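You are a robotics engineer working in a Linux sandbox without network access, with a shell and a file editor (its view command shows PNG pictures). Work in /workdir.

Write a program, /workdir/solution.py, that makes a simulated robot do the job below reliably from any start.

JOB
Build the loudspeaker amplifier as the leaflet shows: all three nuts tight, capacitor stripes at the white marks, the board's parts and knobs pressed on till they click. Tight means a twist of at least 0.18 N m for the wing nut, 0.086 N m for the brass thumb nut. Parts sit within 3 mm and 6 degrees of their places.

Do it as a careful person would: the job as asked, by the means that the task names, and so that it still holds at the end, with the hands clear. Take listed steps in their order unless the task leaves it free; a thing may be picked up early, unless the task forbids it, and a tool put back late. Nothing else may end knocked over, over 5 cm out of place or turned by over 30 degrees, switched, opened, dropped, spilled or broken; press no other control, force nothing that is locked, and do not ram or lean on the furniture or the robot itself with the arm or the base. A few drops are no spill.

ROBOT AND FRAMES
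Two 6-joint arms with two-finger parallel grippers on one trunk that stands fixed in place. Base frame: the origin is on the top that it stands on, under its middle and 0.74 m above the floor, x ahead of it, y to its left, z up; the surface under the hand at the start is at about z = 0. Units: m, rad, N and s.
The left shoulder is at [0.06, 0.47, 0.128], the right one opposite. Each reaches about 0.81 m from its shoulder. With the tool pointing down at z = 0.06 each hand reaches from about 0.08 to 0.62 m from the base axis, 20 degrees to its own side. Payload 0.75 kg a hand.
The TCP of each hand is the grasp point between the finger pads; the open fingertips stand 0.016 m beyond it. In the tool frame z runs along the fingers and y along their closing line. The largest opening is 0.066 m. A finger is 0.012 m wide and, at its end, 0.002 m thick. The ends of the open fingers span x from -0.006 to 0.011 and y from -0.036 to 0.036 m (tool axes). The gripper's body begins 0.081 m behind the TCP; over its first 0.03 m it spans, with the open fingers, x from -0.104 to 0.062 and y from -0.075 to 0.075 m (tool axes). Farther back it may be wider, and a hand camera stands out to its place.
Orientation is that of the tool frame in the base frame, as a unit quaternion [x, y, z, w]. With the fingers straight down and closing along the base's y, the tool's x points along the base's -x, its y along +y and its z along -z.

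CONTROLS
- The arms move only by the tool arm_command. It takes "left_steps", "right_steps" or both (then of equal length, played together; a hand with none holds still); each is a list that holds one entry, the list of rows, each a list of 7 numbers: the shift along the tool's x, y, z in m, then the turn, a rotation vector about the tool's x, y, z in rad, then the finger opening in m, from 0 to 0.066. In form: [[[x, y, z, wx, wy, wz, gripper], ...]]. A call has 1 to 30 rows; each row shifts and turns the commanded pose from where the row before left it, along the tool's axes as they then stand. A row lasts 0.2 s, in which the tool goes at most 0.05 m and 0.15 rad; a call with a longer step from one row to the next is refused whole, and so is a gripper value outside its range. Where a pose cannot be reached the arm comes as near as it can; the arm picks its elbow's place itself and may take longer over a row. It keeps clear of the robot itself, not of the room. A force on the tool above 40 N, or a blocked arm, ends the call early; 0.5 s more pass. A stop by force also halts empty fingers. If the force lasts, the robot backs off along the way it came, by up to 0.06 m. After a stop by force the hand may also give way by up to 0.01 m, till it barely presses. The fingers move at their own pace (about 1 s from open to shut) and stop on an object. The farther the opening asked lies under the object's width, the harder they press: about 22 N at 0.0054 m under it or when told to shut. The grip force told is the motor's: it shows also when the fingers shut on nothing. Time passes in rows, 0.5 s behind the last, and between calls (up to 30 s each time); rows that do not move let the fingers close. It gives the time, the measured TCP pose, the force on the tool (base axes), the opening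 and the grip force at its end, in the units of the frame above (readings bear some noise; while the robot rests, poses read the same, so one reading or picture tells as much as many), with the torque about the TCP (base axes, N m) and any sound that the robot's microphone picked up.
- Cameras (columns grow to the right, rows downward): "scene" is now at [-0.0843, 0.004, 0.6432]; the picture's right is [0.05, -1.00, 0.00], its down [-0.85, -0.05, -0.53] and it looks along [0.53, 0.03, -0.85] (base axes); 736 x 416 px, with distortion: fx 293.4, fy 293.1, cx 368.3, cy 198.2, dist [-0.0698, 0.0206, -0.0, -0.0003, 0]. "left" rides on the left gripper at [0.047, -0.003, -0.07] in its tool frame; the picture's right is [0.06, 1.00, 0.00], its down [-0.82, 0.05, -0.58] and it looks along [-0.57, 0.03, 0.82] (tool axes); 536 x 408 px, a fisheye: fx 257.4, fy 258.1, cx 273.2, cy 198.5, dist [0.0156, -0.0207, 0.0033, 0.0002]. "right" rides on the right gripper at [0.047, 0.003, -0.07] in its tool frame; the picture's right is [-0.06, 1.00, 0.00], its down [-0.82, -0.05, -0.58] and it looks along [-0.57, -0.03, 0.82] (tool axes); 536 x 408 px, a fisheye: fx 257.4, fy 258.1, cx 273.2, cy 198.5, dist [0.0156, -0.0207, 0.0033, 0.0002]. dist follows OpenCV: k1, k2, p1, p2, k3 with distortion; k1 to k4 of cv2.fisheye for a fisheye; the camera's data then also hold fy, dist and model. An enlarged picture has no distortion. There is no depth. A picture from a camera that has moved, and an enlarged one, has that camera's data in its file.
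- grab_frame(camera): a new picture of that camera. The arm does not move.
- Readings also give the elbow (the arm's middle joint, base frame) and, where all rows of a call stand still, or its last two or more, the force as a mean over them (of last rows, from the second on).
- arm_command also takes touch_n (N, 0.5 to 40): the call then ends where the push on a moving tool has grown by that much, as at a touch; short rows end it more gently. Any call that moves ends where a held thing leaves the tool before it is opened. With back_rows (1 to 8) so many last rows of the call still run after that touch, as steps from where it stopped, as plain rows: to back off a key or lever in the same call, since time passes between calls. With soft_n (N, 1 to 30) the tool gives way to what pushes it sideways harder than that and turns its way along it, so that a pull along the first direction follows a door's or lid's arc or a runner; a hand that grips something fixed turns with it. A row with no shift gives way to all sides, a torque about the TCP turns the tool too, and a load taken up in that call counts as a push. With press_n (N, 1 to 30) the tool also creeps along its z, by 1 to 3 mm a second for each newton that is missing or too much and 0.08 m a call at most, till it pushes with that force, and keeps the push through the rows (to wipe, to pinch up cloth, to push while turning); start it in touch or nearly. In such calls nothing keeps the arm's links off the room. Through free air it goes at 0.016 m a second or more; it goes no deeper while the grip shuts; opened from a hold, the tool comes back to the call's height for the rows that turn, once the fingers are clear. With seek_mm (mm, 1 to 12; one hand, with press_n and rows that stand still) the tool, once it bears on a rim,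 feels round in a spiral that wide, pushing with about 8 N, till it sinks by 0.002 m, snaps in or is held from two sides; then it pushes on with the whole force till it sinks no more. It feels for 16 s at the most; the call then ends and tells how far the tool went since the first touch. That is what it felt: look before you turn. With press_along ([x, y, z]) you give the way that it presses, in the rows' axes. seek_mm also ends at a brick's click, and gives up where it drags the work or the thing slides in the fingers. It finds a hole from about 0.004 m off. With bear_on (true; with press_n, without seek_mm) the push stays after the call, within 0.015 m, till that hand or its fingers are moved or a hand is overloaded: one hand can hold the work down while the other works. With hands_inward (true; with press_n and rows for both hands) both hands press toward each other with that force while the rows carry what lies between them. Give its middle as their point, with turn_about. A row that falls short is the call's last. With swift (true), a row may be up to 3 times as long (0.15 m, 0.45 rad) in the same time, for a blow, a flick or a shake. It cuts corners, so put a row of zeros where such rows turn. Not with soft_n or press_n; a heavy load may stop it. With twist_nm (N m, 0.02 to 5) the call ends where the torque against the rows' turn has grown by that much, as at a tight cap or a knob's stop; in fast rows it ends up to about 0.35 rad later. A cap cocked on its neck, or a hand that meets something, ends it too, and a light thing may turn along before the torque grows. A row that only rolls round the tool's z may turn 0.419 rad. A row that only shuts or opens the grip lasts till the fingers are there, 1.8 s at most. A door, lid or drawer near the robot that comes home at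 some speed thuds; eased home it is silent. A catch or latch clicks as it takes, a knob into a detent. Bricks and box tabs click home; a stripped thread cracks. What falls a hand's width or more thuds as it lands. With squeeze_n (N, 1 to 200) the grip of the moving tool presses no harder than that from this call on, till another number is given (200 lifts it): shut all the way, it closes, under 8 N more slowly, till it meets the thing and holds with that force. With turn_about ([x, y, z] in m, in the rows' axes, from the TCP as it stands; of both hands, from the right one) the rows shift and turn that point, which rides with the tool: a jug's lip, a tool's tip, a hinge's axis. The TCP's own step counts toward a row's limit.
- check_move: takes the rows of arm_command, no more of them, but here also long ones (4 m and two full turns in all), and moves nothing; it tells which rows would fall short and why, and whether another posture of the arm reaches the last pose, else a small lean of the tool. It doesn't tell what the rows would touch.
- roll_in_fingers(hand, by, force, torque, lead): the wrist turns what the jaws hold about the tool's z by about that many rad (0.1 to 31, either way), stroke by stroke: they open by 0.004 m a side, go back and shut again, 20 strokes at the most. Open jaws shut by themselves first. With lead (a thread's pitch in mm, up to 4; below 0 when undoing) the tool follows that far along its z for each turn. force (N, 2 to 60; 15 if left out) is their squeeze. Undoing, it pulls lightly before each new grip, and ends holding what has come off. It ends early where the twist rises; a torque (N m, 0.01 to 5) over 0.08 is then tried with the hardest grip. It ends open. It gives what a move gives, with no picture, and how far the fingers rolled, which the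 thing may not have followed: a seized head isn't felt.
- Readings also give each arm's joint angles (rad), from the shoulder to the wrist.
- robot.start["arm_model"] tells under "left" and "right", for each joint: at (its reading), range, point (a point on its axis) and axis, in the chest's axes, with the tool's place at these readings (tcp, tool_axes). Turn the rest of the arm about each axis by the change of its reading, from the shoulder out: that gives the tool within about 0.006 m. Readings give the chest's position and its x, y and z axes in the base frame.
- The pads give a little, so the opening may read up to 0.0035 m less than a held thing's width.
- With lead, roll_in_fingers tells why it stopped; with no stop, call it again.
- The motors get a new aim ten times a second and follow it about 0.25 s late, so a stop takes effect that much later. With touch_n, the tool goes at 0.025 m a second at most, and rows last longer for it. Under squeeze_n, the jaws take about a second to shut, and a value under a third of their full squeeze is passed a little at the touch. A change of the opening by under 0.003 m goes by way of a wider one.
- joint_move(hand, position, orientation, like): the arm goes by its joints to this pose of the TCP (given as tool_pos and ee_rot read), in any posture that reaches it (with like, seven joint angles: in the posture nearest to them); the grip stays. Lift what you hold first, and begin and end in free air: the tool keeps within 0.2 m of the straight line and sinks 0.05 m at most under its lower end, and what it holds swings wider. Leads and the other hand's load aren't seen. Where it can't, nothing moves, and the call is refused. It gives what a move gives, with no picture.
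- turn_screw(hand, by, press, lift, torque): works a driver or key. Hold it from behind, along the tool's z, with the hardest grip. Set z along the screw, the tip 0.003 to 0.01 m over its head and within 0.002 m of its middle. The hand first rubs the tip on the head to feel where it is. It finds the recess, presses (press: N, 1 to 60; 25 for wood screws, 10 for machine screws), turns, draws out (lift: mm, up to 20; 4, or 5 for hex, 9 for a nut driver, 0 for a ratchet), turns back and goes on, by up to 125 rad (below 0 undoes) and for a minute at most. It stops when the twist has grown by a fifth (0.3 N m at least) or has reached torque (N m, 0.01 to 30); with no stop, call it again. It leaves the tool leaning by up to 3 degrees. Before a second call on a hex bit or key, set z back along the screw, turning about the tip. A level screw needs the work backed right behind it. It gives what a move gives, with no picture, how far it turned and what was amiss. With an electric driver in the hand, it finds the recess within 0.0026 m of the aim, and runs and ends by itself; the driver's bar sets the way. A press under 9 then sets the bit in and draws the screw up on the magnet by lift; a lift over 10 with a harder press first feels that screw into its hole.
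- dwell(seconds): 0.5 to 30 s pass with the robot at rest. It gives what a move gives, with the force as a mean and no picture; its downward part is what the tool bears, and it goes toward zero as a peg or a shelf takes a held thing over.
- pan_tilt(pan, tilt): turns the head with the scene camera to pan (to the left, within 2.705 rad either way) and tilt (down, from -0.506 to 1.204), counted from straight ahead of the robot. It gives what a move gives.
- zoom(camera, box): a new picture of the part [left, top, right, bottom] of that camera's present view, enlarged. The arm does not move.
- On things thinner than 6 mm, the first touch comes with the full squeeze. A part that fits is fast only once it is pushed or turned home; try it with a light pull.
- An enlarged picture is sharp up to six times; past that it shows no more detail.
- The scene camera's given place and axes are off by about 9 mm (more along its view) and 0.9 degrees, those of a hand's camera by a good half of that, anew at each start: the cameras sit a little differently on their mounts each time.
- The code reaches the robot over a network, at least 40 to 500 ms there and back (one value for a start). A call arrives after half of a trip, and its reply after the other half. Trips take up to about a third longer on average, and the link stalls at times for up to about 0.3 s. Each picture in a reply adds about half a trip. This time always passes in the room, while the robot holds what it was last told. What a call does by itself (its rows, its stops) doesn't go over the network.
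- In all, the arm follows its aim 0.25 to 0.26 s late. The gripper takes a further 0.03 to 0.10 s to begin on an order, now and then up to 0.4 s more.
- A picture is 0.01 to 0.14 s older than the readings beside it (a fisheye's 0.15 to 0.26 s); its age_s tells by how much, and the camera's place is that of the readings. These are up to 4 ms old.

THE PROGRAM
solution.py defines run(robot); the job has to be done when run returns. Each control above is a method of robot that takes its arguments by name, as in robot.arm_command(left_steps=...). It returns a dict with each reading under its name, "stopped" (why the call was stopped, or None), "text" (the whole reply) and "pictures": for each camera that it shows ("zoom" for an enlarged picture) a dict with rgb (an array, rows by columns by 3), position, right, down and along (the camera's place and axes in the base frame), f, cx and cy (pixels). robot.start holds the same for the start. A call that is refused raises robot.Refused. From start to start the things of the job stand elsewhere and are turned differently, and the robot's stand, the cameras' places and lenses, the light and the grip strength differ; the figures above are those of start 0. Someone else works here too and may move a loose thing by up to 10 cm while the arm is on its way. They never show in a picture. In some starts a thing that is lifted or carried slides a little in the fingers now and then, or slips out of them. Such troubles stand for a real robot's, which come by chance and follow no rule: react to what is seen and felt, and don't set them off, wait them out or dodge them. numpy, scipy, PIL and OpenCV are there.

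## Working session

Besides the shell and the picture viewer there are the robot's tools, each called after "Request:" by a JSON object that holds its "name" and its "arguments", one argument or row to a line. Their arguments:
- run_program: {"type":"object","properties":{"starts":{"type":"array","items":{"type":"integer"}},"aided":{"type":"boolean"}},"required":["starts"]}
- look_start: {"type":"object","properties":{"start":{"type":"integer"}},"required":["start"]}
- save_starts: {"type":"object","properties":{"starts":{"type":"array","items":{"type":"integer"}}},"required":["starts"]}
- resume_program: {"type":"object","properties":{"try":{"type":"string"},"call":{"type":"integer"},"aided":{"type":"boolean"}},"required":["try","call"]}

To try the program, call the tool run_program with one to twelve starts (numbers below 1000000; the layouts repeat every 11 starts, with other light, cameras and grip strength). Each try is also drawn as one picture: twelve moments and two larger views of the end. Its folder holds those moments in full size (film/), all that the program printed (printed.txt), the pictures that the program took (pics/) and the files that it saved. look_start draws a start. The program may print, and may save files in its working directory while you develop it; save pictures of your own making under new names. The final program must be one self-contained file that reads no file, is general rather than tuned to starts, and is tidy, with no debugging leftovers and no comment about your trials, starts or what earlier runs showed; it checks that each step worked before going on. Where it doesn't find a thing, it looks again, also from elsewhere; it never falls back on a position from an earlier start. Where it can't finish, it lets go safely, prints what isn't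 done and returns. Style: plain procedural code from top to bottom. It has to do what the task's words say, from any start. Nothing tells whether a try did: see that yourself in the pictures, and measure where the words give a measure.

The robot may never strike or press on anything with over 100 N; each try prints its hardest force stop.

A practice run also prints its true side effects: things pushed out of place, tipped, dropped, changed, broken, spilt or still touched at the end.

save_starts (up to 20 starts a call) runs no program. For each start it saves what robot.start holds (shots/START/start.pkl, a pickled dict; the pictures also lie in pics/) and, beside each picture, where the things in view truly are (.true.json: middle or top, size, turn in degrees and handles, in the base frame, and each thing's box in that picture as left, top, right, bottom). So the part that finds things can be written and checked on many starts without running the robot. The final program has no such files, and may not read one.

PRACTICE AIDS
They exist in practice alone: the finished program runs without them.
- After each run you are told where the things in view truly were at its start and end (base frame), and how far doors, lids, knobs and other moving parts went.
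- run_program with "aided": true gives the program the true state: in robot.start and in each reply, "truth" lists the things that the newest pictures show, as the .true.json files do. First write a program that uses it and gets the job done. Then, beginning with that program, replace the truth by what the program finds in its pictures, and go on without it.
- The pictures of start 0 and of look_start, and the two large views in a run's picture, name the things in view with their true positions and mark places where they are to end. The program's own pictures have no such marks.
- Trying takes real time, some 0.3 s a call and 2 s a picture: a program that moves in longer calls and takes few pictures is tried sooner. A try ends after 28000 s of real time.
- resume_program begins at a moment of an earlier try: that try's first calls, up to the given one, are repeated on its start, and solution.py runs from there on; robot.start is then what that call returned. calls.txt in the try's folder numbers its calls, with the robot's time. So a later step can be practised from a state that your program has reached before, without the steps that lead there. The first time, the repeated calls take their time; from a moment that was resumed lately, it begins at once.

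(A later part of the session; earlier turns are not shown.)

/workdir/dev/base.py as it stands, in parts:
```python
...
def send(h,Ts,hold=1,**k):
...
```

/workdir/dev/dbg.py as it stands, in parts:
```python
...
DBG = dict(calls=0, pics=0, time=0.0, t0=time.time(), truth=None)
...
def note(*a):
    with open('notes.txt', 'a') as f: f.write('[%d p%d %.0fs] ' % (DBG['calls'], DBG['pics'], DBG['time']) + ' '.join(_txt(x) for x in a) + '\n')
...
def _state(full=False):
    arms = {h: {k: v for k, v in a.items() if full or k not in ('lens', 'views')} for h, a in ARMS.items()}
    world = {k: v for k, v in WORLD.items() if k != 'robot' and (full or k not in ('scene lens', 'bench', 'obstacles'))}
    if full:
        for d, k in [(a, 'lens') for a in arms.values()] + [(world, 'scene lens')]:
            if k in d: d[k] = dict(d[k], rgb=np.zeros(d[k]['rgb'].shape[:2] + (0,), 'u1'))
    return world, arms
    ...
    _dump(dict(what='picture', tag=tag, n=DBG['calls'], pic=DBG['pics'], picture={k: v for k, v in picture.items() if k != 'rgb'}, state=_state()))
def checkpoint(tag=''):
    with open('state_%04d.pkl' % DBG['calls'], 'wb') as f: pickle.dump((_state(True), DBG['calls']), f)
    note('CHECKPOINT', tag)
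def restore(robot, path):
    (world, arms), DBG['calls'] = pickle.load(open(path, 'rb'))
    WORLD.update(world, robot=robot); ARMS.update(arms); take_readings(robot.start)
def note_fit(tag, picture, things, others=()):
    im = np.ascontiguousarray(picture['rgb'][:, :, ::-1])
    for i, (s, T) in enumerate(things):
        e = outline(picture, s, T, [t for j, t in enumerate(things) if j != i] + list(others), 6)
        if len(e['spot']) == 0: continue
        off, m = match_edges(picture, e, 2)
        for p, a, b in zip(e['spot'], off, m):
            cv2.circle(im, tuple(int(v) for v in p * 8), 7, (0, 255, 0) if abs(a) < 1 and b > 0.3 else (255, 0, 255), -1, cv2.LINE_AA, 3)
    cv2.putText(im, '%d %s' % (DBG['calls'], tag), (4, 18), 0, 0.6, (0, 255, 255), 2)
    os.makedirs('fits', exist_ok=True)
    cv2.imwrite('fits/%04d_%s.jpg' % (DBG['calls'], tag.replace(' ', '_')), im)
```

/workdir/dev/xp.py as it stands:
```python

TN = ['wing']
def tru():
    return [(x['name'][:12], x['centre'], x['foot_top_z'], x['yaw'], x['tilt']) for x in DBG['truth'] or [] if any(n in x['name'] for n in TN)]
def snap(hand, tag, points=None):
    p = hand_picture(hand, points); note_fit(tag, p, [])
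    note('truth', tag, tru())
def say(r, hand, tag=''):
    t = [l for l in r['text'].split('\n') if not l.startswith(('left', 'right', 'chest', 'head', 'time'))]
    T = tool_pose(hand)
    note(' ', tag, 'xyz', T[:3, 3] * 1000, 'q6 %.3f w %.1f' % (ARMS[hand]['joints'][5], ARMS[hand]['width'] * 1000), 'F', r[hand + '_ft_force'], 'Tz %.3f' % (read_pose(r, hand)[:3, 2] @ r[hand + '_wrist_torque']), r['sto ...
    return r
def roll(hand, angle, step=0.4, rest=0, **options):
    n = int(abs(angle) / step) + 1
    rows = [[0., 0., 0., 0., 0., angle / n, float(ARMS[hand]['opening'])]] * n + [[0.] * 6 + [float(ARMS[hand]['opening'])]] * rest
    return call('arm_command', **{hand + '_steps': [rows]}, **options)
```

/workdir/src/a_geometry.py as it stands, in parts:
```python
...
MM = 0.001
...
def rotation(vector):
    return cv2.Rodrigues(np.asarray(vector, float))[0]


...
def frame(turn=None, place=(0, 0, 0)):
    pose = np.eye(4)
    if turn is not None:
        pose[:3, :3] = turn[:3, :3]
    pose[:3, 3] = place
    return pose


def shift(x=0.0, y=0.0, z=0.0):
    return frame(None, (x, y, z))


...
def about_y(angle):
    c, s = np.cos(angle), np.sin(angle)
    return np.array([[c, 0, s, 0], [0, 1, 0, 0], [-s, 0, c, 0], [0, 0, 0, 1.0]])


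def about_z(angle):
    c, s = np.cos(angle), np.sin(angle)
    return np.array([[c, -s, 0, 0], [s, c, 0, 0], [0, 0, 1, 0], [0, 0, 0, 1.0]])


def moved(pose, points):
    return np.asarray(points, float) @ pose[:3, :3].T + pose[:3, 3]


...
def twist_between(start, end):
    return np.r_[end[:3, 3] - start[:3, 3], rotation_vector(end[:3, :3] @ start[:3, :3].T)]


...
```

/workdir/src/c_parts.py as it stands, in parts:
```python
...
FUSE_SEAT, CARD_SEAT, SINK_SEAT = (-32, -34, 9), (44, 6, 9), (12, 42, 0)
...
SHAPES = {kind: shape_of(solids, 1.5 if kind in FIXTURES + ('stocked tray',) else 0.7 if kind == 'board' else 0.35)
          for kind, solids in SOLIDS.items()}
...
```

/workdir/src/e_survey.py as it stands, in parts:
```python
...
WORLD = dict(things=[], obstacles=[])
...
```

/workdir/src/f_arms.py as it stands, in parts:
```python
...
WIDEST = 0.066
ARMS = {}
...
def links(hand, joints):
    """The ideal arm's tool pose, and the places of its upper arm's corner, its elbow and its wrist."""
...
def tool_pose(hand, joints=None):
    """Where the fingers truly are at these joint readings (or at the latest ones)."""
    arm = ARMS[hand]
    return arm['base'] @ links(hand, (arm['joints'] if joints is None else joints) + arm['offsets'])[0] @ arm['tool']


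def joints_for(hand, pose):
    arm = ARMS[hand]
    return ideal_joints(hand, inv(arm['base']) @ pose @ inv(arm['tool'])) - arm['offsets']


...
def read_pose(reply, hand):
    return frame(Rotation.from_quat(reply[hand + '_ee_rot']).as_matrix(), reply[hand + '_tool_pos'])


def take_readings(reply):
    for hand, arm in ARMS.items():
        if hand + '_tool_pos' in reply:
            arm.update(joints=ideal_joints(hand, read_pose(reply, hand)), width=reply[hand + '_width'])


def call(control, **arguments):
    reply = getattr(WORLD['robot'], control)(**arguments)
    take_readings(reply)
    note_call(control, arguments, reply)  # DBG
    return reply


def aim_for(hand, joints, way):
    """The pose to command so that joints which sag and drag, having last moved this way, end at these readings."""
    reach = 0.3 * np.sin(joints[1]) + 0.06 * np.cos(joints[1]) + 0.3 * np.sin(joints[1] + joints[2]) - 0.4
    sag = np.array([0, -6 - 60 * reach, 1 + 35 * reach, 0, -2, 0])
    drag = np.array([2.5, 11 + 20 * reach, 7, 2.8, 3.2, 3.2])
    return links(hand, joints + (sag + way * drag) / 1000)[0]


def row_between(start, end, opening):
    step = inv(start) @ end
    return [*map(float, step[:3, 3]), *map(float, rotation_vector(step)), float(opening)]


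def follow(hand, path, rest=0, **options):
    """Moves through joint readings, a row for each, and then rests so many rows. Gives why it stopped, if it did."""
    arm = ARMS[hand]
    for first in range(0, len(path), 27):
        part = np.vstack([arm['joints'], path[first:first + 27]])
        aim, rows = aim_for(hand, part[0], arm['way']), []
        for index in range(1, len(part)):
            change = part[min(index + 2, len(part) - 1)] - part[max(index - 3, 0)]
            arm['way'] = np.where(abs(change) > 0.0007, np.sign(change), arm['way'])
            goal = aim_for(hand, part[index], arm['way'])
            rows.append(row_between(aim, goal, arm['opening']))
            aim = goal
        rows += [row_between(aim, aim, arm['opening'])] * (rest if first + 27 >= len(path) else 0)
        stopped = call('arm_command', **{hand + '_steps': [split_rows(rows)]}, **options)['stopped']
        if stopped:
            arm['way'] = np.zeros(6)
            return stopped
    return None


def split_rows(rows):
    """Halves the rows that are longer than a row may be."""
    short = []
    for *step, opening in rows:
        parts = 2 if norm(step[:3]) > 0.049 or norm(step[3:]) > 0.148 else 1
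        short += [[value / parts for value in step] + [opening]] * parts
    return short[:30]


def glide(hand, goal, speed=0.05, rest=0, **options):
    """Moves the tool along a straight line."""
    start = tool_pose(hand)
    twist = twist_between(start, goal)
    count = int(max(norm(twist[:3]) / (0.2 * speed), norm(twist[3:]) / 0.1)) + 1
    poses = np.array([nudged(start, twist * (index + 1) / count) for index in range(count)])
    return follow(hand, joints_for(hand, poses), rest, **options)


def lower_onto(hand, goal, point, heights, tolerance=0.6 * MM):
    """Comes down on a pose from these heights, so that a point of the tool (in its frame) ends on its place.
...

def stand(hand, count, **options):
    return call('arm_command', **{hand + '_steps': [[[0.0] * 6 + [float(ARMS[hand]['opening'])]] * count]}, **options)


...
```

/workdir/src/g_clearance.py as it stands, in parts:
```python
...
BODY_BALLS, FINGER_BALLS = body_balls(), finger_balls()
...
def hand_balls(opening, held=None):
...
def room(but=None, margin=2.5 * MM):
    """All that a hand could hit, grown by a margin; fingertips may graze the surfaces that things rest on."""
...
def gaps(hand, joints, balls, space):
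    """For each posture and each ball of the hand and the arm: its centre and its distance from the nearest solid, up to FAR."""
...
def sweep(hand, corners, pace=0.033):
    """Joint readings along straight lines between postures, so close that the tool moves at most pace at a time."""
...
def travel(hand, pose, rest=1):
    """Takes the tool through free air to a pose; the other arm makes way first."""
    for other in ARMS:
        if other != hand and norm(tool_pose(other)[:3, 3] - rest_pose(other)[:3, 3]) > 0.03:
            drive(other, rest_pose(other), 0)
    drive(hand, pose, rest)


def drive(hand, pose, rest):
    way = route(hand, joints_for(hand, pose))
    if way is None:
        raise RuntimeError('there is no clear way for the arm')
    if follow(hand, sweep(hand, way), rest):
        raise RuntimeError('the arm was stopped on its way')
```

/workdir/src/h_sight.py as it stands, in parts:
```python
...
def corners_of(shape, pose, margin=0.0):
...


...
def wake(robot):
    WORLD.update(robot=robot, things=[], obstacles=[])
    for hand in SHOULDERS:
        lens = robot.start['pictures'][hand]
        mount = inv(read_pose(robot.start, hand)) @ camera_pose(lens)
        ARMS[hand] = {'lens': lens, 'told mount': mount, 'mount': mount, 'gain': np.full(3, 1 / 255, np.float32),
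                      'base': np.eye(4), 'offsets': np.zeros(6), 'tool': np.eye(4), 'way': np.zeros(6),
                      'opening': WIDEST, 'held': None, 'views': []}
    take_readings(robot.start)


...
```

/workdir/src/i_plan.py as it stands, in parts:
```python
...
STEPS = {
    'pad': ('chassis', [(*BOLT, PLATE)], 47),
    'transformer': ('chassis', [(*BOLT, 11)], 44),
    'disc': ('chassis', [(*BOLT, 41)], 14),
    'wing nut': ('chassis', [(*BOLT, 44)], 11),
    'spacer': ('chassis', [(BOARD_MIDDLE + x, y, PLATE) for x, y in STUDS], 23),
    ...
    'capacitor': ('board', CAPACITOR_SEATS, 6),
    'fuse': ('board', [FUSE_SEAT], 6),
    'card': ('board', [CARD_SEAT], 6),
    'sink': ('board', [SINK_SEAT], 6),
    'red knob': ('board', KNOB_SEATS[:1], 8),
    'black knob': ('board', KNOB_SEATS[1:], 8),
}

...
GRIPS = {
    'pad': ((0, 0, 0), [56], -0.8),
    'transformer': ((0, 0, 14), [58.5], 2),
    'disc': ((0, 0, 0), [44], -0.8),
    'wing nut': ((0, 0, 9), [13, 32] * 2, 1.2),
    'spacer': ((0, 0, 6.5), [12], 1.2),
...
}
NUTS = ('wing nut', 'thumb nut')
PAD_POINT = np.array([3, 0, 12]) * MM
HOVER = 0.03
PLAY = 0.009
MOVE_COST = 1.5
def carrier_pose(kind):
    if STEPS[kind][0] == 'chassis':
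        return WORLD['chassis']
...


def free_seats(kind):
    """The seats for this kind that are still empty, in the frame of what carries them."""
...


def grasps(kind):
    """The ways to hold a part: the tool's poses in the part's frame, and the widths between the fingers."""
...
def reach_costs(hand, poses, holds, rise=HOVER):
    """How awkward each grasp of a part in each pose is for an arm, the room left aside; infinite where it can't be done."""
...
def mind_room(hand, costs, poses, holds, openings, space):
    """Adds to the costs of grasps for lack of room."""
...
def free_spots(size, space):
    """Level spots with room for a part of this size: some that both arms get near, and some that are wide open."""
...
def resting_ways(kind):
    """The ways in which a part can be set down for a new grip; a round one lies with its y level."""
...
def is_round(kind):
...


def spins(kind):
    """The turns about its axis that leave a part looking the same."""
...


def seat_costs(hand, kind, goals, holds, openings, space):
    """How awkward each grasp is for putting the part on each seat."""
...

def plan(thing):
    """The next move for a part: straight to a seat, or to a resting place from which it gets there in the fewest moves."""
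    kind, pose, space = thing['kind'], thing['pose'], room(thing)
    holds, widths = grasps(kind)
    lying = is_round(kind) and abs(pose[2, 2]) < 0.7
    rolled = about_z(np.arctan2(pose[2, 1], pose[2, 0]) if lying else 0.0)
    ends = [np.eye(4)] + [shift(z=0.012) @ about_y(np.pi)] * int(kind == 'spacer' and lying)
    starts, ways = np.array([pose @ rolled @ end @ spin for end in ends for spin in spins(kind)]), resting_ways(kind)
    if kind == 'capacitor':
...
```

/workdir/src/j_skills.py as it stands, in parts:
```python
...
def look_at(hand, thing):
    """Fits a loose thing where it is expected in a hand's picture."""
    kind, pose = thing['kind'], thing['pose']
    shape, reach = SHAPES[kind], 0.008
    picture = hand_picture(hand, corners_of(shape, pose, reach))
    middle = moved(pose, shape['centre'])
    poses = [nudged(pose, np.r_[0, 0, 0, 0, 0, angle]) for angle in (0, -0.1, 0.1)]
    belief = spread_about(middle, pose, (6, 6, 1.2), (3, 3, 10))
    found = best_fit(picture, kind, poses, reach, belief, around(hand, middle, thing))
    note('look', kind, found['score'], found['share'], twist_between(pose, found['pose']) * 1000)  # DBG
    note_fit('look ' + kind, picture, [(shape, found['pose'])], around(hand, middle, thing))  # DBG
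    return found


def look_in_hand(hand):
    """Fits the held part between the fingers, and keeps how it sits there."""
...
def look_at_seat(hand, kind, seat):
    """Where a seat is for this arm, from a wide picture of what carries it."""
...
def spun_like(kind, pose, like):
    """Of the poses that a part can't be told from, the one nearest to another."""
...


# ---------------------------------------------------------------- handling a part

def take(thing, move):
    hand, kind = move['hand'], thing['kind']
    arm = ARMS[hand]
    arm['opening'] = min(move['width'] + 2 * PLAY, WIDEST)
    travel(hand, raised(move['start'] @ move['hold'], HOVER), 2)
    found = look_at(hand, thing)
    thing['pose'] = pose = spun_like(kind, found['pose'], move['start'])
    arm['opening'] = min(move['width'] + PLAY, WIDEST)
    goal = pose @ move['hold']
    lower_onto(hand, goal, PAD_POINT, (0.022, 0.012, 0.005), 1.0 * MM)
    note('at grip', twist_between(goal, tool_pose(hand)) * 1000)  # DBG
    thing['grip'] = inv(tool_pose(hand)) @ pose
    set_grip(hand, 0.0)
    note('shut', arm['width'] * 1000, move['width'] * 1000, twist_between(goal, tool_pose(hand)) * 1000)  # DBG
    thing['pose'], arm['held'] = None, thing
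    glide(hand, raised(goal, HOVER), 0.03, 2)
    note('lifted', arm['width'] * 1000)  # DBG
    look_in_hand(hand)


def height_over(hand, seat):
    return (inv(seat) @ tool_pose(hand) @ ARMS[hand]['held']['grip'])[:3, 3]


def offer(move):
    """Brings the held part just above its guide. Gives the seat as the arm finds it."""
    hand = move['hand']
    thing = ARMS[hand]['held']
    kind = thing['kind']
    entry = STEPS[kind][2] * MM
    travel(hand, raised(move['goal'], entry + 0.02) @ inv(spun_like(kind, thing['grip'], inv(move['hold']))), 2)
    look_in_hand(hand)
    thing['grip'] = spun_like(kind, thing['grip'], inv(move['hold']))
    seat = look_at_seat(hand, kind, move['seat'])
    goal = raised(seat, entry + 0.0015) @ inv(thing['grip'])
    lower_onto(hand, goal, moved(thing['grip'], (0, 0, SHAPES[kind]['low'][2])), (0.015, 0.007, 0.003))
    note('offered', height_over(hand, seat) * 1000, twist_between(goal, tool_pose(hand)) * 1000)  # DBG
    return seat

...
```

View /workdir/pics/a.png

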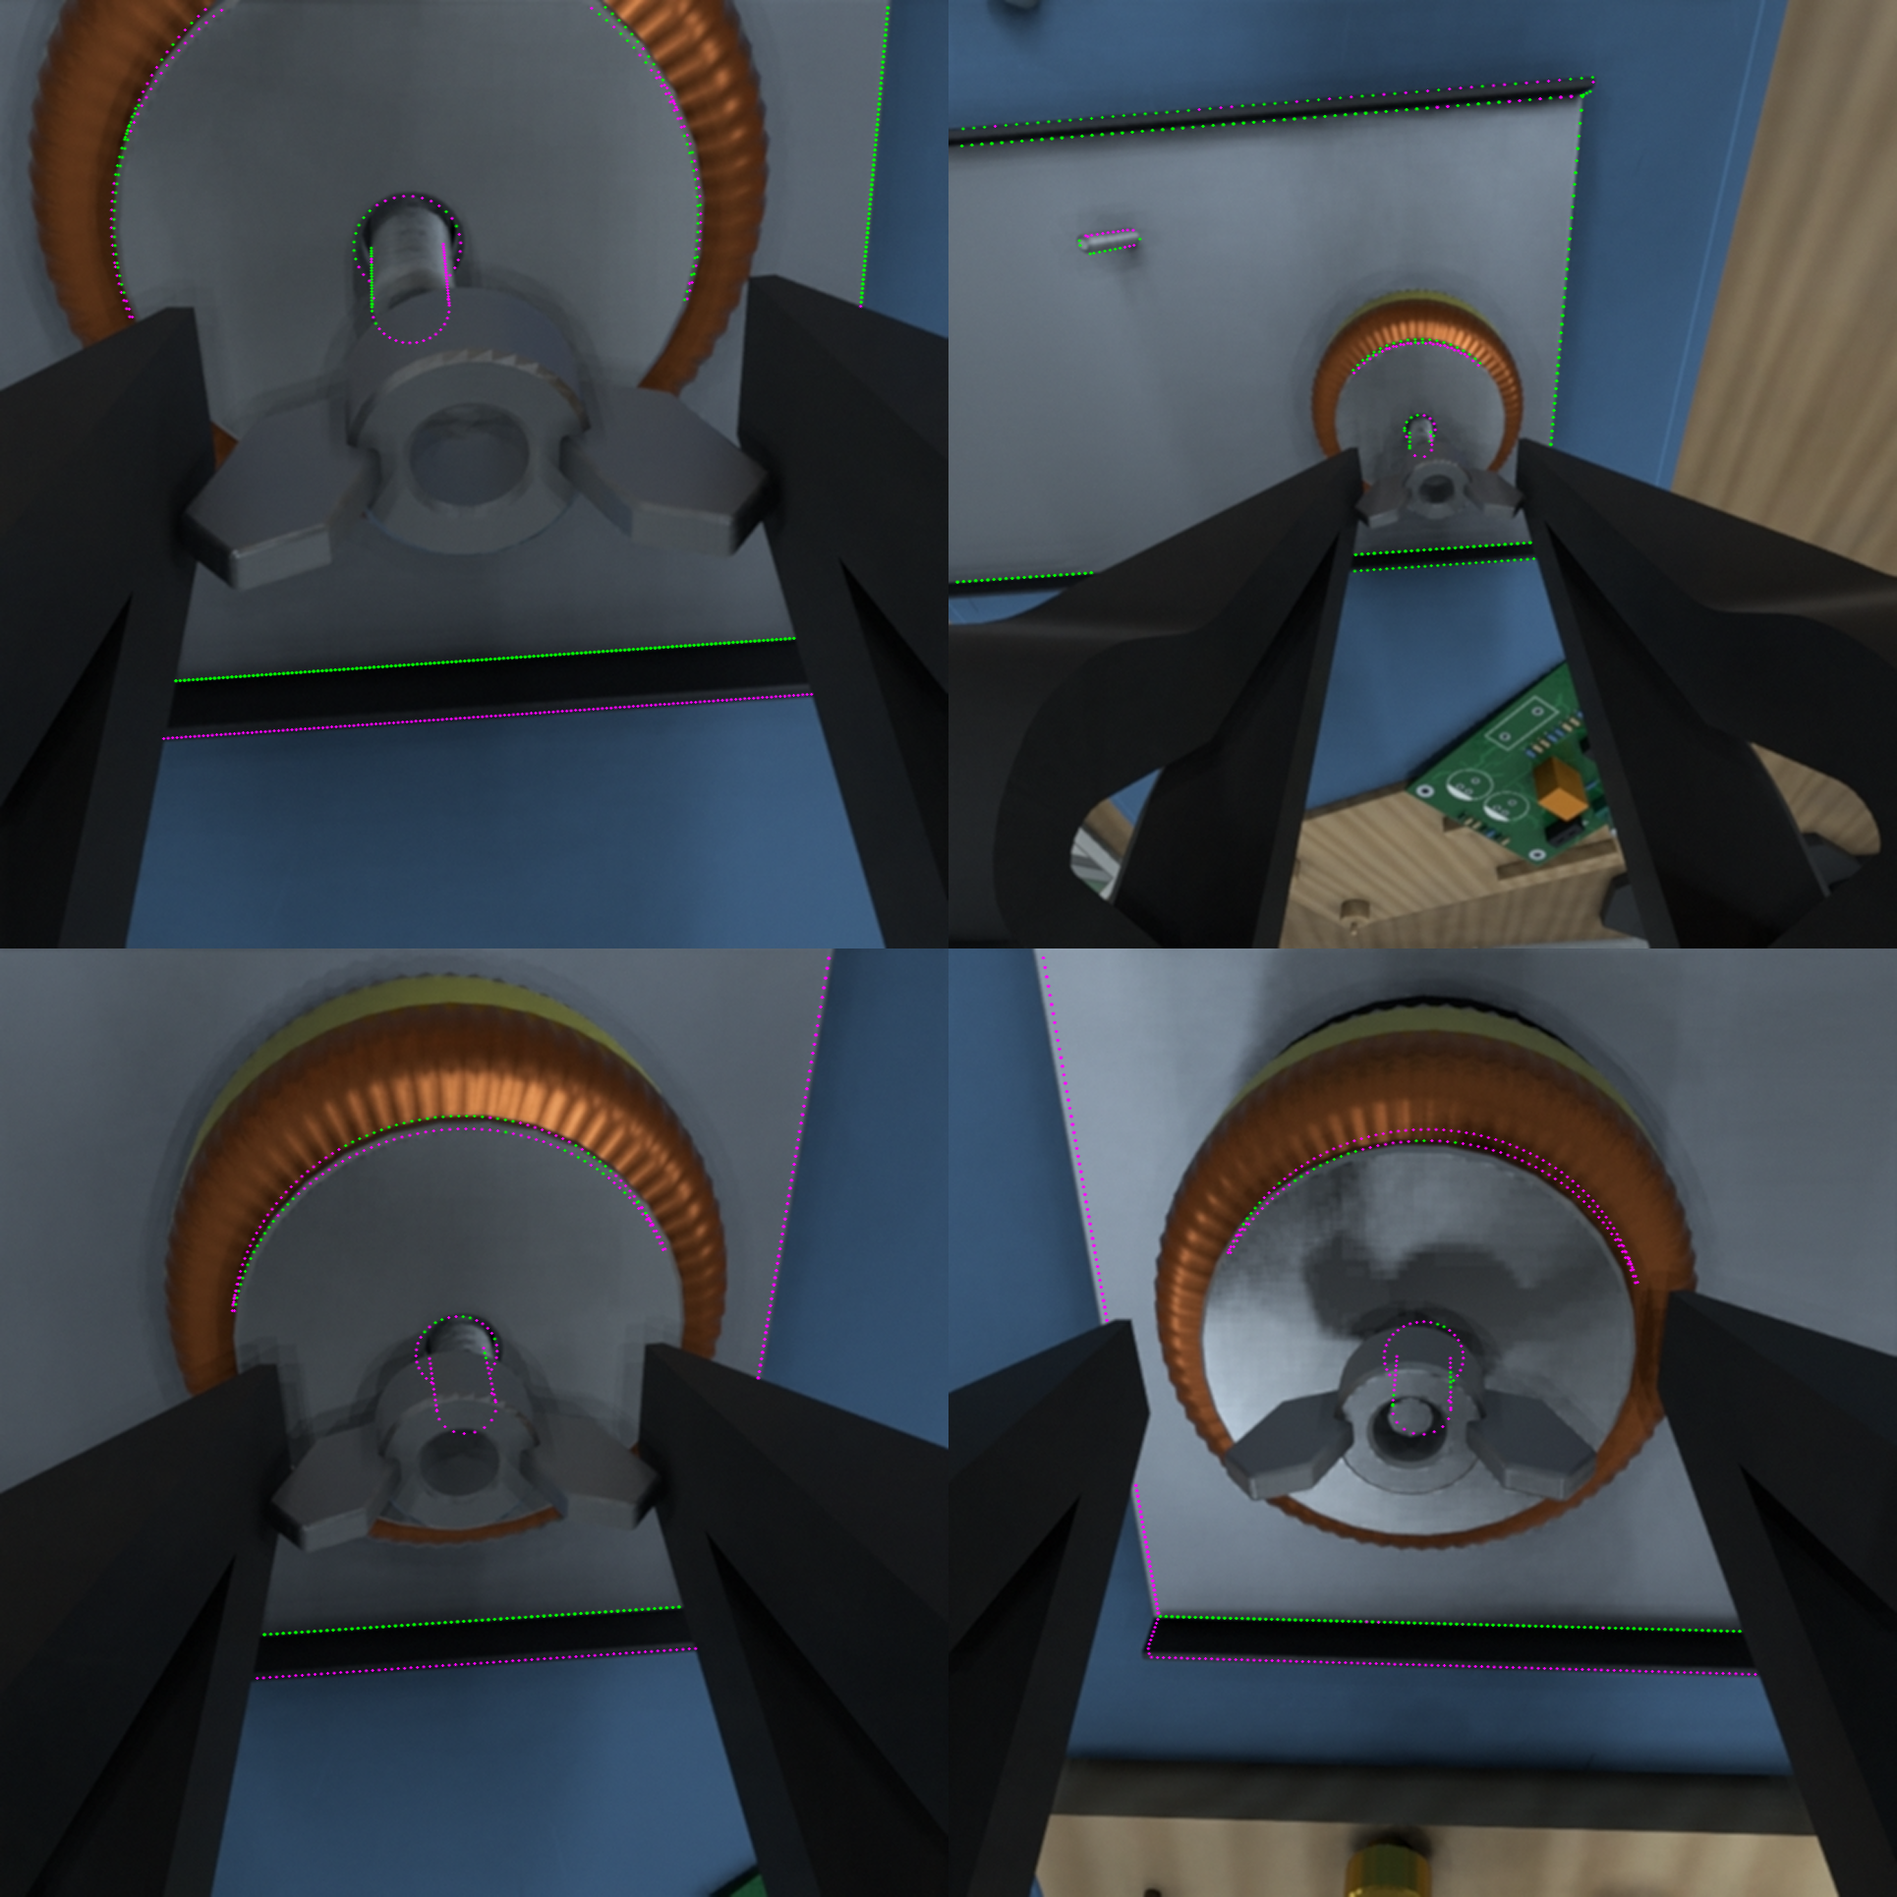

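```bash
cd /workdir && python3 - <<'EOF'
import re
s=open('src/f_arms.py').read()
a=s.index('def follow(');b=s.index('def split_rows(')
s=s[:a]+'''def send(hand, rows, **options):
    """Runs rows on one arm, and keeps track of the pose that it is told to hold."""
    arm = ARMS[hand]
    reply = call('arm_command', **{hand + '_steps': [rows]}, **options)
    for row in rows:
        arm['aim'] = arm['aim'] @ frame(rotation(row[3:6]), row[:3])
    if reply['stopped'] or 'press_n' in options:
        arm.update(aim=links(hand, arm['joints'])[0], way=np.zeros(6), loaded=True)
    return reply


def follow(hand, path, rest=0, bearing=False):
    """Moves through joint readings, a row for each, and then rests so many rows. With bearing, it may end against something."""
    arm = ARMS[hand]
    for first in range(0, len(path), 26):
        part = np.vstack([arm['joints'], path[first:first + 26]])
        if not arm['loaded']:
            arm['aim'] = aim_for(hand, part[0], arm['way'])
        aim, rows, arm['loaded'] = arm['aim'], [], bearing
        for index in range(1, len(part)):
            change = part[min(index + 2, len(part) - 1)] - part[max(index - 3, 0)]
            arm['way'] = np.where(abs(change) > 0.0007, np.sign(change), arm['way'])
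            goal = aim_for(hand, part[index], arm['way'])
            rows.append(row_between(aim, goal, arm['opening']))
            aim = goal
        rows += [row_between(aim, aim, arm['opening'])] * (rest if first + 26 >= len(path) else 0)
        stopped = send(hand, split_rows(rows))['stopped']
        if stopped:
            raise RuntimeError(stopped)


'''+s[b:]
s=s.replace('''def glide(hand, goal, speed=0.05, rest=0, **options):''','''def glide(hand, goal, speed=0.05, rest=0, bearing=False):''')
s=s.replace('''    return follow(hand, joints_for(hand, poses), rest, **options)''','''    follow(hand, joints_for(hand, poses), rest, bearing)''')
a=s.index('def stand(')
s=s[:a]+'''def roll(hand, angle, count, **options):
    """Turns the hand about its own axis in so many rows; with no angle, it stands still."""
    return send(hand, [[0.0] * 5 + [float(angle / count), float(ARMS[hand]['opening'])]] * count, **options)


def press(hand, force, count, **options):
    """Pushes straight down with a force (N) for so many rows."""
    return roll(hand, 0, count, press_n=force, press_along=[-float(value) for value in tool_pose(hand)[2, :3]], **options)


def ease(hand):
    """Takes the load off a hand that bears on something."""
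    ARMS[hand]['way'] = np.zeros(6)
    follow(hand, [ARMS[hand]['joints']], bearing=True)


def set_grip(hand, opening):
    ARMS[hand]['opening'] = min(opening, WIDEST)
    return roll(hand, 0, 2)


def raised(pose, height):
    return shift(z=height) @ pose
'''
open('src/f_arms.py','w').write(s)
s=open('src/g_clearance.py').read()
s=s.replace('''    if follow(hand, sweep(hand, way), rest):
        raise RuntimeError('the arm was stopped on its way')
''','''    follow(hand, sweep(hand, way), rest)
''')
open('src/g_clearance.py','w').write(s)
s=open('src/h_sight.py').read()
s=s.replace("""'opening': WIDEST, 'held': None, 'views': []}""","""'aim': np.eye(4), 'loaded': False, 'opening': WIDEST, 'held': None, 'views': []}""")
open('src/h_sight.py','w').write(s)
s=open('dev/dbg.py').read()
s=s.replace("ARMS.update(arms); take_readings(robot.start)","ARMS.update(arms); take_readings(robot.start)\n    for a in ARMS.values(): a.setdefault('aim', np.eye(4)); a.setdefault('loaded', False)\n    for a in ARMS.values():\n        if a['held']: a['held'] = next(t for t in WORLD['things'] if t['pose'] is None and t['kind'] == a['held']['kind'])")
open('dev/dbg.py','w').write(s)
s=open('dev/xp.py').read()
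s=s[:s.index('def roll(')]
open('dev/xp.py','w').write(s)

s=open('src/i_plan.py').read()
a=s.index('def plan(thing)')
s=s[:a]+'''def plan(thing, holder=None, direct=True):
    """The next move for a part: straight to a seat, or to a resting place from which it gets there in the fewest moves.

    For a part that a hand holds already, the move starts from that grip; without direct, it has to be set down first.
    """
    kind, space = thing['kind'], room(thing)
    pose = tool_pose(holder) @ thing['grip'] if holder else thing['pose']
    holds, widths = grasps(kind)
    lying = is_round(kind) and abs(pose[2, 2]) < 0.7
    rolled = about_z(np.arctan2(-thing['grip'][1, 0], thing['grip'][1, 1]) if holder and is_round(kind) else
                     np.arctan2(pose[2, 1], pose[2, 0]) if lying else 0.0)
    ends = [np.eye(4)] + [shift(z=0.012) @ about_y(np.pi)] * int(kind == 'spacer' and lying)
    starts, ways = np.array([pose @ rolled @ end @ spin for end in ends for spin in spins(kind)]), resting_ways(kind)
    if kind == 'capacitor' or holder:
        holds, starts, ways = rolled @ holds, starts @ inv(rolled), ways @ inv(rolled)
    if holder:
        holds, widths = np.vstack([holds, inv(thing['grip'])[None]]), np.r_[widths, thing['width']]
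        taking = np.full((len(ARMS), 1, len(holds)), np.inf)
        taking[list(ARMS).index(holder), 0, -1] = 0
    else:
        taking = np.array([reach_costs(hand, starts, holds) for hand in ARMS])
        for hand, costs in zip(ARMS, taking):
            mind_room(hand, costs, starts, holds, widths + PLAY, space)
    seats = [seat @ spin for seat in free_seats(kind) for spin in spins(kind)]
    goals = carrier_pose(kind) @ np.array(seats)
    seating = np.array([seat_costs(hand, kind, goals, holds, widths + 0.7 * PLAY, space) for hand in ARMS])
    if not direct:
        seating[..., -1] = np.inf
    spots = free_spots(SHAPES[kind]['size'], space) if (taking + seating.min(1)[:, None]).min() > MOVE_COST else []
    rests = np.array([shift(*spot) @ ways for spot in spots]).reshape(-1, 4, 4)
    resting = np.array([reach_costs(hand, rests, holds) for hand in ARMS])
    checked = np.zeros(len(rests), bool)
    while True:
        onward, ahead = seating.min(1), np.full(len(rests), np.inf, np.float32)
        for _ in range(3 if spots else 0):
            ahead = np.minimum(ahead, MOVE_COST + (resting + onward[:, None]).min((0, 2)))
            onward = np.minimum(onward, (resting + ahead[:, None]).min(1))
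        total = taking + onward[:, None]
        if np.isinf(total.min()):
            note('no plan', kind, pose[:3, 3].round(3), np.isfinite(taking).sum((1, 2)), np.isfinite(seating).sum((1, 2)), len(spots))  # DBG
            return dict(cost=np.inf)
        arm, start, hold = np.unravel_index(total.argmin(), total.shape)
        move = dict(thing=thing, hand=list(ARMS)[arm], cost=float(total.min()), width=widths[hold], start=starts[start], hold=holds[hold])
        if seating[arm, :, hold].min() <= onward[arm, hold]:
            return dict(move, seat=seats[seating[arm, :, hold].argmin()], goal=goals[seating[arm, :, hold].argmin()])
        rest = (resting[arm, :, hold] + ahead).argmin()
        if checked[rest]:
            return dict(move, seat=None, goal=rests[rest])
        there = slice(rest - rest % len(ways), rest - rest % len(ways) + len(ways))
        for hand, costs in zip(ARMS, resting):
            mind_room(hand, costs[there], rests[there], holds, widths + PLAY, space)
        checked[there] = True
'''
s=s.replace("'wing nut': ((0, 0, 9), [13, 32] * 2, 1.2),","'wing nut': ((0, 0, 6.7), [13, 32] * 2, 1.2),")
s=s.replace("NUTS = ('wing nut', 'thumb nut')","""# For each nut: its thread's pitch (mm), the turn of a stroke (rad), and the twist (N m) to read when it is tight, friction included.
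NUTS = {'wing nut': (1.0, np.pi, 0.34), 'thumb nut': (0.7, 4.2, 0.18)}""")
s=s.replace("""    'fuse': ('board', [FUSE_SEAT], 6),
    'card': ('board', [CARD_SEAT], 6),
    'sink': ('board', [SINK_SEAT], 6),
""","""    'sink': ('board', [SINK_SEAT], 6),
    'card': ('board', [CARD_SEAT], 6),
    'fuse': ('board', [FUSE_SEAT], 6),
""")
open('src/i_plan.py','w').write(s)

s=open('src/j_skills.py').read()
a=s.index('# ---------------------------------------------------------------- handling a part')
s=s[:a]+'''# ---------------------------------------------------------------- handling a part

def grips(hand, width):
    return -4.5 * MM < ARMS[hand]['width'] - width < 2 * MM and ARMS[hand]['width'] > MM


def take(move):
    """Picks a part up. Gives False if it lies otherwise than the move was planned for."""
    hand, thing = move['hand'], move['thing']
    arm, kind = ARMS[hand], thing['kind']
    arm['opening'] = min(move['width'] + 2 * PLAY, WIDEST)
    travel(hand, raised(move['start'] @ move['hold'], HOVER), 2)
    found = look_at(hand, thing)
    thing['pose'] = found['pose']
    pose = spun_like(kind, found['pose'], move['start'])
    change = twist_between(move['start'], pose)
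    if norm(change[:3]) > 6 * MM or norm(change[3:]) > 0.2:
        note('REPLAN', change * 1000)  # DBG
        return False
    arm['opening'] = min(move['width'] + PLAY, WIDEST)
    goal = pose @ move['hold']
    lower_onto(hand, goal, PAD_POINT, (0.022, 0.012, 0.005), 1.0 * MM)
    note('at grip', twist_between(goal, tool_pose(hand)) * 1000)  # DBG
    grip = inv(tool_pose(hand)) @ pose
    set_grip(hand, 0.0)
    note('shut', arm['width'] * 1000, move['width'] * 1000, twist_between(goal, tool_pose(hand)) * 1000)  # DBG
    if not grips(hand, move['width']):
        raise RuntimeError(f'the fingers did not close on the {kind} as they should')
    middle = (inv(move['hold']) @ grip)[:3, 3] * 0 + moved(grip, np.array(GRIPS[kind][0]) * MM)
    thing.update(pose=None, grip=shift(y=-middle[1]) @ grip, width=move['width'])
    arm['held'] = thing
    glide(hand, raised(goal, HOVER), 0.03, 2)
    look_in_hand(hand)
    return True


def height_over(hand, seat):
    return (inv(seat) @ tool_pose(hand) @ ARMS[hand]['held']['grip'])[2, 3]


def bring(move, height):
    """Carries the held part to a height over its goal, and looks how it sits in the fingers there."""
    hand, thing = move['hand'], move['thing']
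    thing['grip'] = spun_like(thing['kind'], thing['grip'], inv(move['hold']))
    travel(hand, raised(move['goal'], height) @ inv(thing['grip']), 2)
    look_in_hand(hand)
    thing['grip'] = spun_like(thing['kind'], thing['grip'], inv(move['hold']))


def sink(hand, seat, level):
    """Lowers the held part step by step to a level over a seat. Gives the height at which it stays."""
    height, sunk = height_over(hand, seat), 0.0
    while height > level + 0.8 * MM:
        step = min(5 * MM if sunk < 12 * MM else 12 * MM, max(height - level, 3 * MM))
        glide(hand, raised(tool_pose(hand), -step), 0.008 if step < 6 * MM else 0.015, 1, bearing=True)
        gained = height - height_over(hand, seat)
        height, sunk = height - gained, sunk + gained
        note('sink', height * 1000, gained * 1000, step * 1000)  # DBG
        if gained < 0.4 * step:
            break
    return height


def let_go(hand):
    arm = ARMS[hand]
    ease(hand)
    thing, arm['held'] = arm['held'], None
    thing['pose'] = tool_pose(hand) @ thing['grip']
    set_grip(hand, thing['width'] + 0.7 * PLAY)
    glide(hand, raised(tool_pose(hand), HOVER), 0.03, 2)


def set_down(move):
    hand, thing = move['hand'], move['thing']
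    bring(move, HOVER)
    lower_onto(hand, raised(move['goal'], 4 * MM) @ inv(thing['grip']), PAD_POINT, (0.012, 0.004), 3 * MM)
    sink(hand, frame(None, move['goal'][:3, 3]), -3 * MM)
    let_go(hand)
    thing['pose'] = shift(*(thing['pose'] - move['goal'])[:2, 3]) @ move['goal']
    thing['pose'] = look_at(hand, thing)['pose']


def thread_on(move, known=None):
    """Gets the held part onto its bolt, stud, shaft or holes. Gives the seat as the arm finds it."""
    hand, thing = move['hand'], move['thing']
    kind = thing['kind']
    entry = STEPS[kind][2] * MM
    for attempt in range(3):
        bring(move, entry + 0.02)
        seat = look_at_seat(hand, kind, move['seat']) if known is None else known
        lower_onto(hand, raised(seat, entry + 1.5 * MM) @ inv(thing['grip']), moved(thing['grip'], (0, 0, SHAPES[kind]['low'][2])),
                   (0.015, 0.007, 0.003), 0.45 * MM)
        note('offered', (inv(seat) @ tool_pose(hand) @ thing['grip'])[:3, 3] * 1000)  # DBG
        checkpoint('offered ' + kind, move, seat)  # DBG
        snap(hand, 'offered ' + kind, corners_of(SHAPES[kind], seat, 0.012))  # DBG
        height = sink(hand, seat, -2 * MM)
        snap(hand, 'sunk ' + kind, corners_of(SHAPES[kind], seat, 0.012))  # DBG
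        if height > entry - (7 if kind == 'spacer' else 2.5) * MM:
            say(press(hand, 6, 3, seek_mm=4), hand, 'seek')
            height = height_over(hand, seat)
            note('sought', (inv(seat) @ tool_pose(hand) @ thing['grip'])[:3, 3] * 1000)  # DBG
            snap(hand, 'sought ' + kind, corners_of(SHAPES[kind], seat, 0.012))  # DBG
        if height < entry - (7 if kind == 'spacer' else 2.5) * MM:
            return seat
        glide(hand, raised(tool_pose(hand), 0.02), 0.03)
    raise RuntimeError(f'the {kind} does not go on')


def twist(hand, reply):
    return -read_pose(reply, hand)[:3, 2] @ reply[hand + '_wrist_torque']


def stroke_start(hand, length, opening):
    """The wrist's reading from which strokes of this length have the most room."""
    arm = ARMS[hand]
    angles = np.arange(-2.8, 2.81, 0.1) - arm['offsets'][5]
    joints = np.c_[np.tile(arm['joints'][:5], (len(angles), 1)), angles]
    gap = gaps(hand, joints, hand_balls(opening)[:len(BODY_BALLS)], room(arm['held']))[1][:, :len(BODY_BALLS)].min(1)
    starts = angles[angles + length + 0.7 < angles[-1]]
    now = arm['joints'][5]
    rooms = [gap[(angles > min(start, now) - 0.1) & (angles < max(start + length + 0.7, now) + 0.1)].min() for start in starts]
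    note('stroke room', max(rooms) * 1000)  # DBG
    return starts[np.argmax(np.array(rooms) + 1e-4 * starts)]


def tighten(hand, target):
    """Turns on in small steps while the twist is high. Tells whether it has reached the target."""
    for _ in range(30):
        reading = twist(hand, roll(hand, 0.025, 2))
        if reading > target - 0.05:
            reading = np.mean([reading] + [twist(hand, roll(hand, 0, 1)) for _ in range(3)])
        note('tighten', reading, ARMS[hand]['joints'][5] * 1000)  # DBG
        if reading > target:
            return True
        if ARMS[hand]['joints'][5] + ARMS[hand]['offsets'][5] > 2.85:
            break
    return False


def screw_down(move, seat):
    """Runs a nut down its thread, stroke by stroke, and tightens it."""
    hand, thing = move['hand'], move['thing']
    arm, kind = ARMS[hand], thing['kind']
    pitch, length, target = NUTS[kind]
    opening = max(GRIPS[kind][1]) * MM + 1.2 * PLAY
    start, height = stroke_start(hand, length, opening), height_over(hand, seat)
    level, across = tool_pose(hand), np.pi / 2 * (kind == 'wing nut' and thing['width'] > 0.02)
    turn = start + length + across - arm['joints'][5]
    turn -= np.pi * (start + length + across > 2.8)
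    say(roll(hand, turn, int(abs(turn) / 0.2) + 1), hand, 'first')
    for stroke in range(24):
        height = max(height - max(turn, 0) * pitch * MM / (2 * np.pi), 0)
        ease(hand)
        set_grip(hand, opening)
        back = start - arm['joints'][5]
        roll(hand, back, int(abs(back) / 0.4) + 1)
        place = moved(seat, (0, 0, height + GRIPS[kind][0][2] * MM))
        for _ in range(3):
            miss = place - moved(tool_pose(hand), PAD_POINT * [0, 1, 1])
            note('regrip', miss * 1000)  # DBG
            if norm(miss) < 1.5 * MM:
                break
            goal = joints_for(hand, shift(*miss) @ level @ shift(*moved(inv(level), moved(tool_pose(hand), PAD_POINT * [0, 1, 1])) - PAD_POINT * [0, 1, 1]))
            follow(hand, np.linspace(arm['joints'], np.r_[goal[:5], start], 4)[1:], 1)
        if stroke % 2 == 0: snap(hand, 'stroke ' + kind, corners_of(SHAPES[kind], seat, 0.012))  # DBG
        set_grip(hand, 0.0)
        reply = say(roll(hand, length, 30, twist_nm=0.12), hand, 'turn')
        turn = arm['joints'][5] - start
        if (reply['stopped'] or twist(hand, reply) > 0.14) and tighten(hand, target):
            thing['width'] = opening - 0.7 * PLAY
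            return
    raise RuntimeError(f'the {kind} does not get tight')


def click_home(move, seat):
    hand = move['hand']
    for force in (8, 14, 22):
        reply = say(press(hand, force, 15), hand, 'press %d' % force)
        note('pressed', (inv(seat) @ tool_pose(hand) @ move['thing']['grip'])[:3, 3] * 1000)  # DBG
        if 'click' in reply['text']:
            return


def put_on(move, known=None):
    hand, thing = move['hand'], move['thing']
    kind = thing['kind']
    seat = thread_on(move, known)
    if kind in NUTS:
        screw_down(move, seat)
    elif STEPS[kind][0] == 'board':
        click_home(move, seat)
    else:
        sink(hand, seat, -2 * MM)
    let_go(hand)
    thing.update(pose=seat, seat=move['seat'], done=True)
    found = look_at(hand, thing)
    note('SEATED', kind, found['score'], (inv(seat) @ found['pose'])[:3, 3] * 1000, tru())  # DBG
'''
s=s.replace("middle = (inv(move['hold']) @ grip)[:3, 3] * 0 + moved(","middle = moved(")
open('src/j_skills.py','w').write(s)
s=open('dev/dbg.py').read()
s=s.replace("def checkpoint(tag=''):","def checkpoint(tag='', *extra):").replace("pickle.dump((_state(True), DBG['calls']), f)","pickle.dump((_state(True), DBG['calls'], extra), f)")
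s=s.replace("(world, arms), DBG['calls'] = pickle.load(open(path, 'rb'))","(world, arms), DBG['calls'], *extra = pickle.load(open(path, 'rb'))")
s=s.replace("def note_fit(tag","    return extra[0] if extra else None\ndef note_fit(tag")
open('dev/dbg.py','w').write(s)
EOF
cat > dev/r5.py <<'EOF'
NAMES = {'pad': 'pad', 'transformer': 'transformer', 'disc': 'disc', 'wing nut': 'wing', 'spacer': 'spacer', 'board': 'board', 'thumb nut': 'thumb', 'capacitor': 'capacitor', 'fuse': 'fuse', 'card': 'card', 'sink': 'sink', 'red knob': 'knob', 'black knob': 'knob'}
def go_on(kinds):
    for kind in kinds:
        TN[:] = [NAMES[kind]]
        for hop in range(12):
            if not free_seats(kind): break
            checkpoint('before ' + kind)
            move = min((plan(t) for t in WORLD['things'] if t['kind'] == kind and not t['done']), key=lambda m: m['cost'])
            hand = move['hand']
            note('MOVE', kind, hand, move['cost'], 'seat' if move['seat'] is not None else 'rest', move['goal'][:3, 3], 'lean', np.degrees(np.arccos(-move['hold'][2, 2])), 'w', move['width'])
            known = None
            if kind == 'board' and move['seat'] is not None:
                travel(hand, raised(move['goal'] @ move['hold'], 0.03), 2)
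                known = look_at_seat(hand, kind, move['seat'])
            if not take(move): continue
            if move['seat'] is None: set_down(move)
            else: put_on(move, known)
    checkpoint('end')
EOF
cat > dev/r6.py <<'EOF'
def run(robot):
    restore(robot, '/workdir/runs/016_start22/state_0220.pkl')
    move, seat = pickle.load(open('/workdir/runs/015_start22/move.pkl', 'rb')); hand = move['hand']
    thing = ARMS[hand]['held']; thing['width'] = 0.036
    ARMS[hand].update(aim=links(hand, ARMS[hand]['joints'])[0], way=np.zeros(6), loaded=True)
    tighten(hand, 0.34)
    let_go(hand); thing.update(pose=seat, seat=move['seat'], done=True)
    go_on(['spacer', 'board', 'thumb nut'])
EOF
./mk.sh src/*.py dev/dbg.py dev/xp.py dev/r5.py dev/r6.py; python3 -c "
import pickle
(w,a),n=pickle.load(open('runs/016_start22/state_0220.pkl','rb'));print([(t['kind'],t['done'],'seat' in t) for t in w['things']])"
```

```text
[('board', False, False), ('transformer', True, True), ('capacitor', False, False), ('capacitor', False, False), ('card', False, False), ('fuse', False, False), ('thumb nut', False, False), ('thumb nut', False, False), ('red knob', False, False), ('pad', True, True), ('sink', False, False), ('black knob', False, False), ('black knob', False, False), ('disc', True, True), ('spacer', False, False), ('spacer', False, False), ('spacer', False, False), ('spacer', False, False), ('wing nut', False, False)]
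```

Request:
{"name": "resume_program", "arguments": {
  "try": "runs/016_start22",
  "call": 220,
  "aided": true
}}

```text
start 22: the program crashed; ended at 1271 s after 425 calls; force stops 0; side effects: none; picture: runs/017_start22/film.png
truly, at the start (base frame, m): amplifier chassis middle [0.375, -0.003, 0.028], turned -1.0 degrees; rubber pad middle [0.374, 0.428, 0.022], turned -67.0 degrees; ring transformer middle [0.454, 0.132, 0.015], turned 179.0 degrees; clamp disc middle [0.412, 0.34, 0.022], turned -67.0 degrees; green amplifier board middle [0.224, 0.225, 0.024], turned -133.0 degrees; white spacer middle [0.391, 0.108, 0.006], turned -73.0 degrees; white spacer middle [0.367, -0.101, 0.006], turned 85.0 degrees; white spacer middle [0.398, -0.182, 0.02], turned -150.0 degrees; white spacer middle [0.53, -0.193, 0.006], turned 69.0 degrees; wing nut middle [0.275, -0.247, 0.023], turned -90.0 degrees; brass thumb nut middle [0.278, -0.121, 0.021], turned -94.0 degrees; blue filter capacitor middle [0.465, -0.152, 0.011], turned 89.0 degrees; brass thumb nut middle [0.275, -0.195, 0.021], turned -90.0 degrees; blue filter capacitor middle [0.493, -0.21, 0.018], turned -150.0 degrees; black heat sink middle [0.163, -0.329, 0.007], turned -100.0 degrees; red tone card middle [0.365, -0.156, 0.025], turned -90.0 degrees
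truly, at the end (base frame, m): amplifier chassis middle [0.382, 0.011, 0.028], turned 5.0 degrees; rubber pad middle [0.293, 0.003, 0.009], turned -108.0 degrees; ring transformer middle [0.293, 0.002, 0.026], turned 159.0 degrees; clamp disc middle [0.292, 0.003, 0.042], turned -133.0 degrees; green amplifier board middle [0.432, 0.015, 0.031], turned 6.0 degrees; white spacer middle [0.362, 0.055, 0.014], turned -71.0 degrees; white spacer middle [0.502, -0.024, 0.014], turned -91.0 degrees; white spacer middle [0.371, -0.037, 0.014], turned -110.0 degrees; white spacer middle [0.53, -0.193, 0.006], turned 69.0 degrees; wing nut middle [0.292, 0.002, 0.052], turned 8.0 degrees; brass thumb nut middle [0.37, -0.036, 0.03], turned -14.0 degrees; blue filter capacitor middle [0.465, -0.152, 0.011], turned 89.0 degrees; brass thumb nut middle [0.275, -0.195, 0.021], turned -90.0 degrees; blue filter capacitor middle [0.493, -0.21, 0.018], turned -150.0 degrees; black heat sink middle [0.163, -0.329, 0.007], turned -100.0 degrees; red tone card middle [0.365, -0.156, 0.025], turned -90.0 degrees
Traceback (most recent call last):
  File "solution.py", line 1853, in run
    go_on(['spacer', 'board', 'thumb nut'])
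    ~~~~~^^^^^^^^^^^^^^^^^^^^^^^^^^^^^^^^^^
  File "solution.py", line 1844, in go_on
    else: put_on(move, known)
          ~~~~~~^^^^^^^^^^^^^
  File "solution.py", line 1759, in put_on
    screw_down(move, seat)
    ~~~~~~~~~~^^^^^^^^^^^^
  File "solution.py", line 1742, in screw_down
    raise RuntimeError(f'the {kind} does not get tight')
RuntimeError: the thumb nut does not get tight
```

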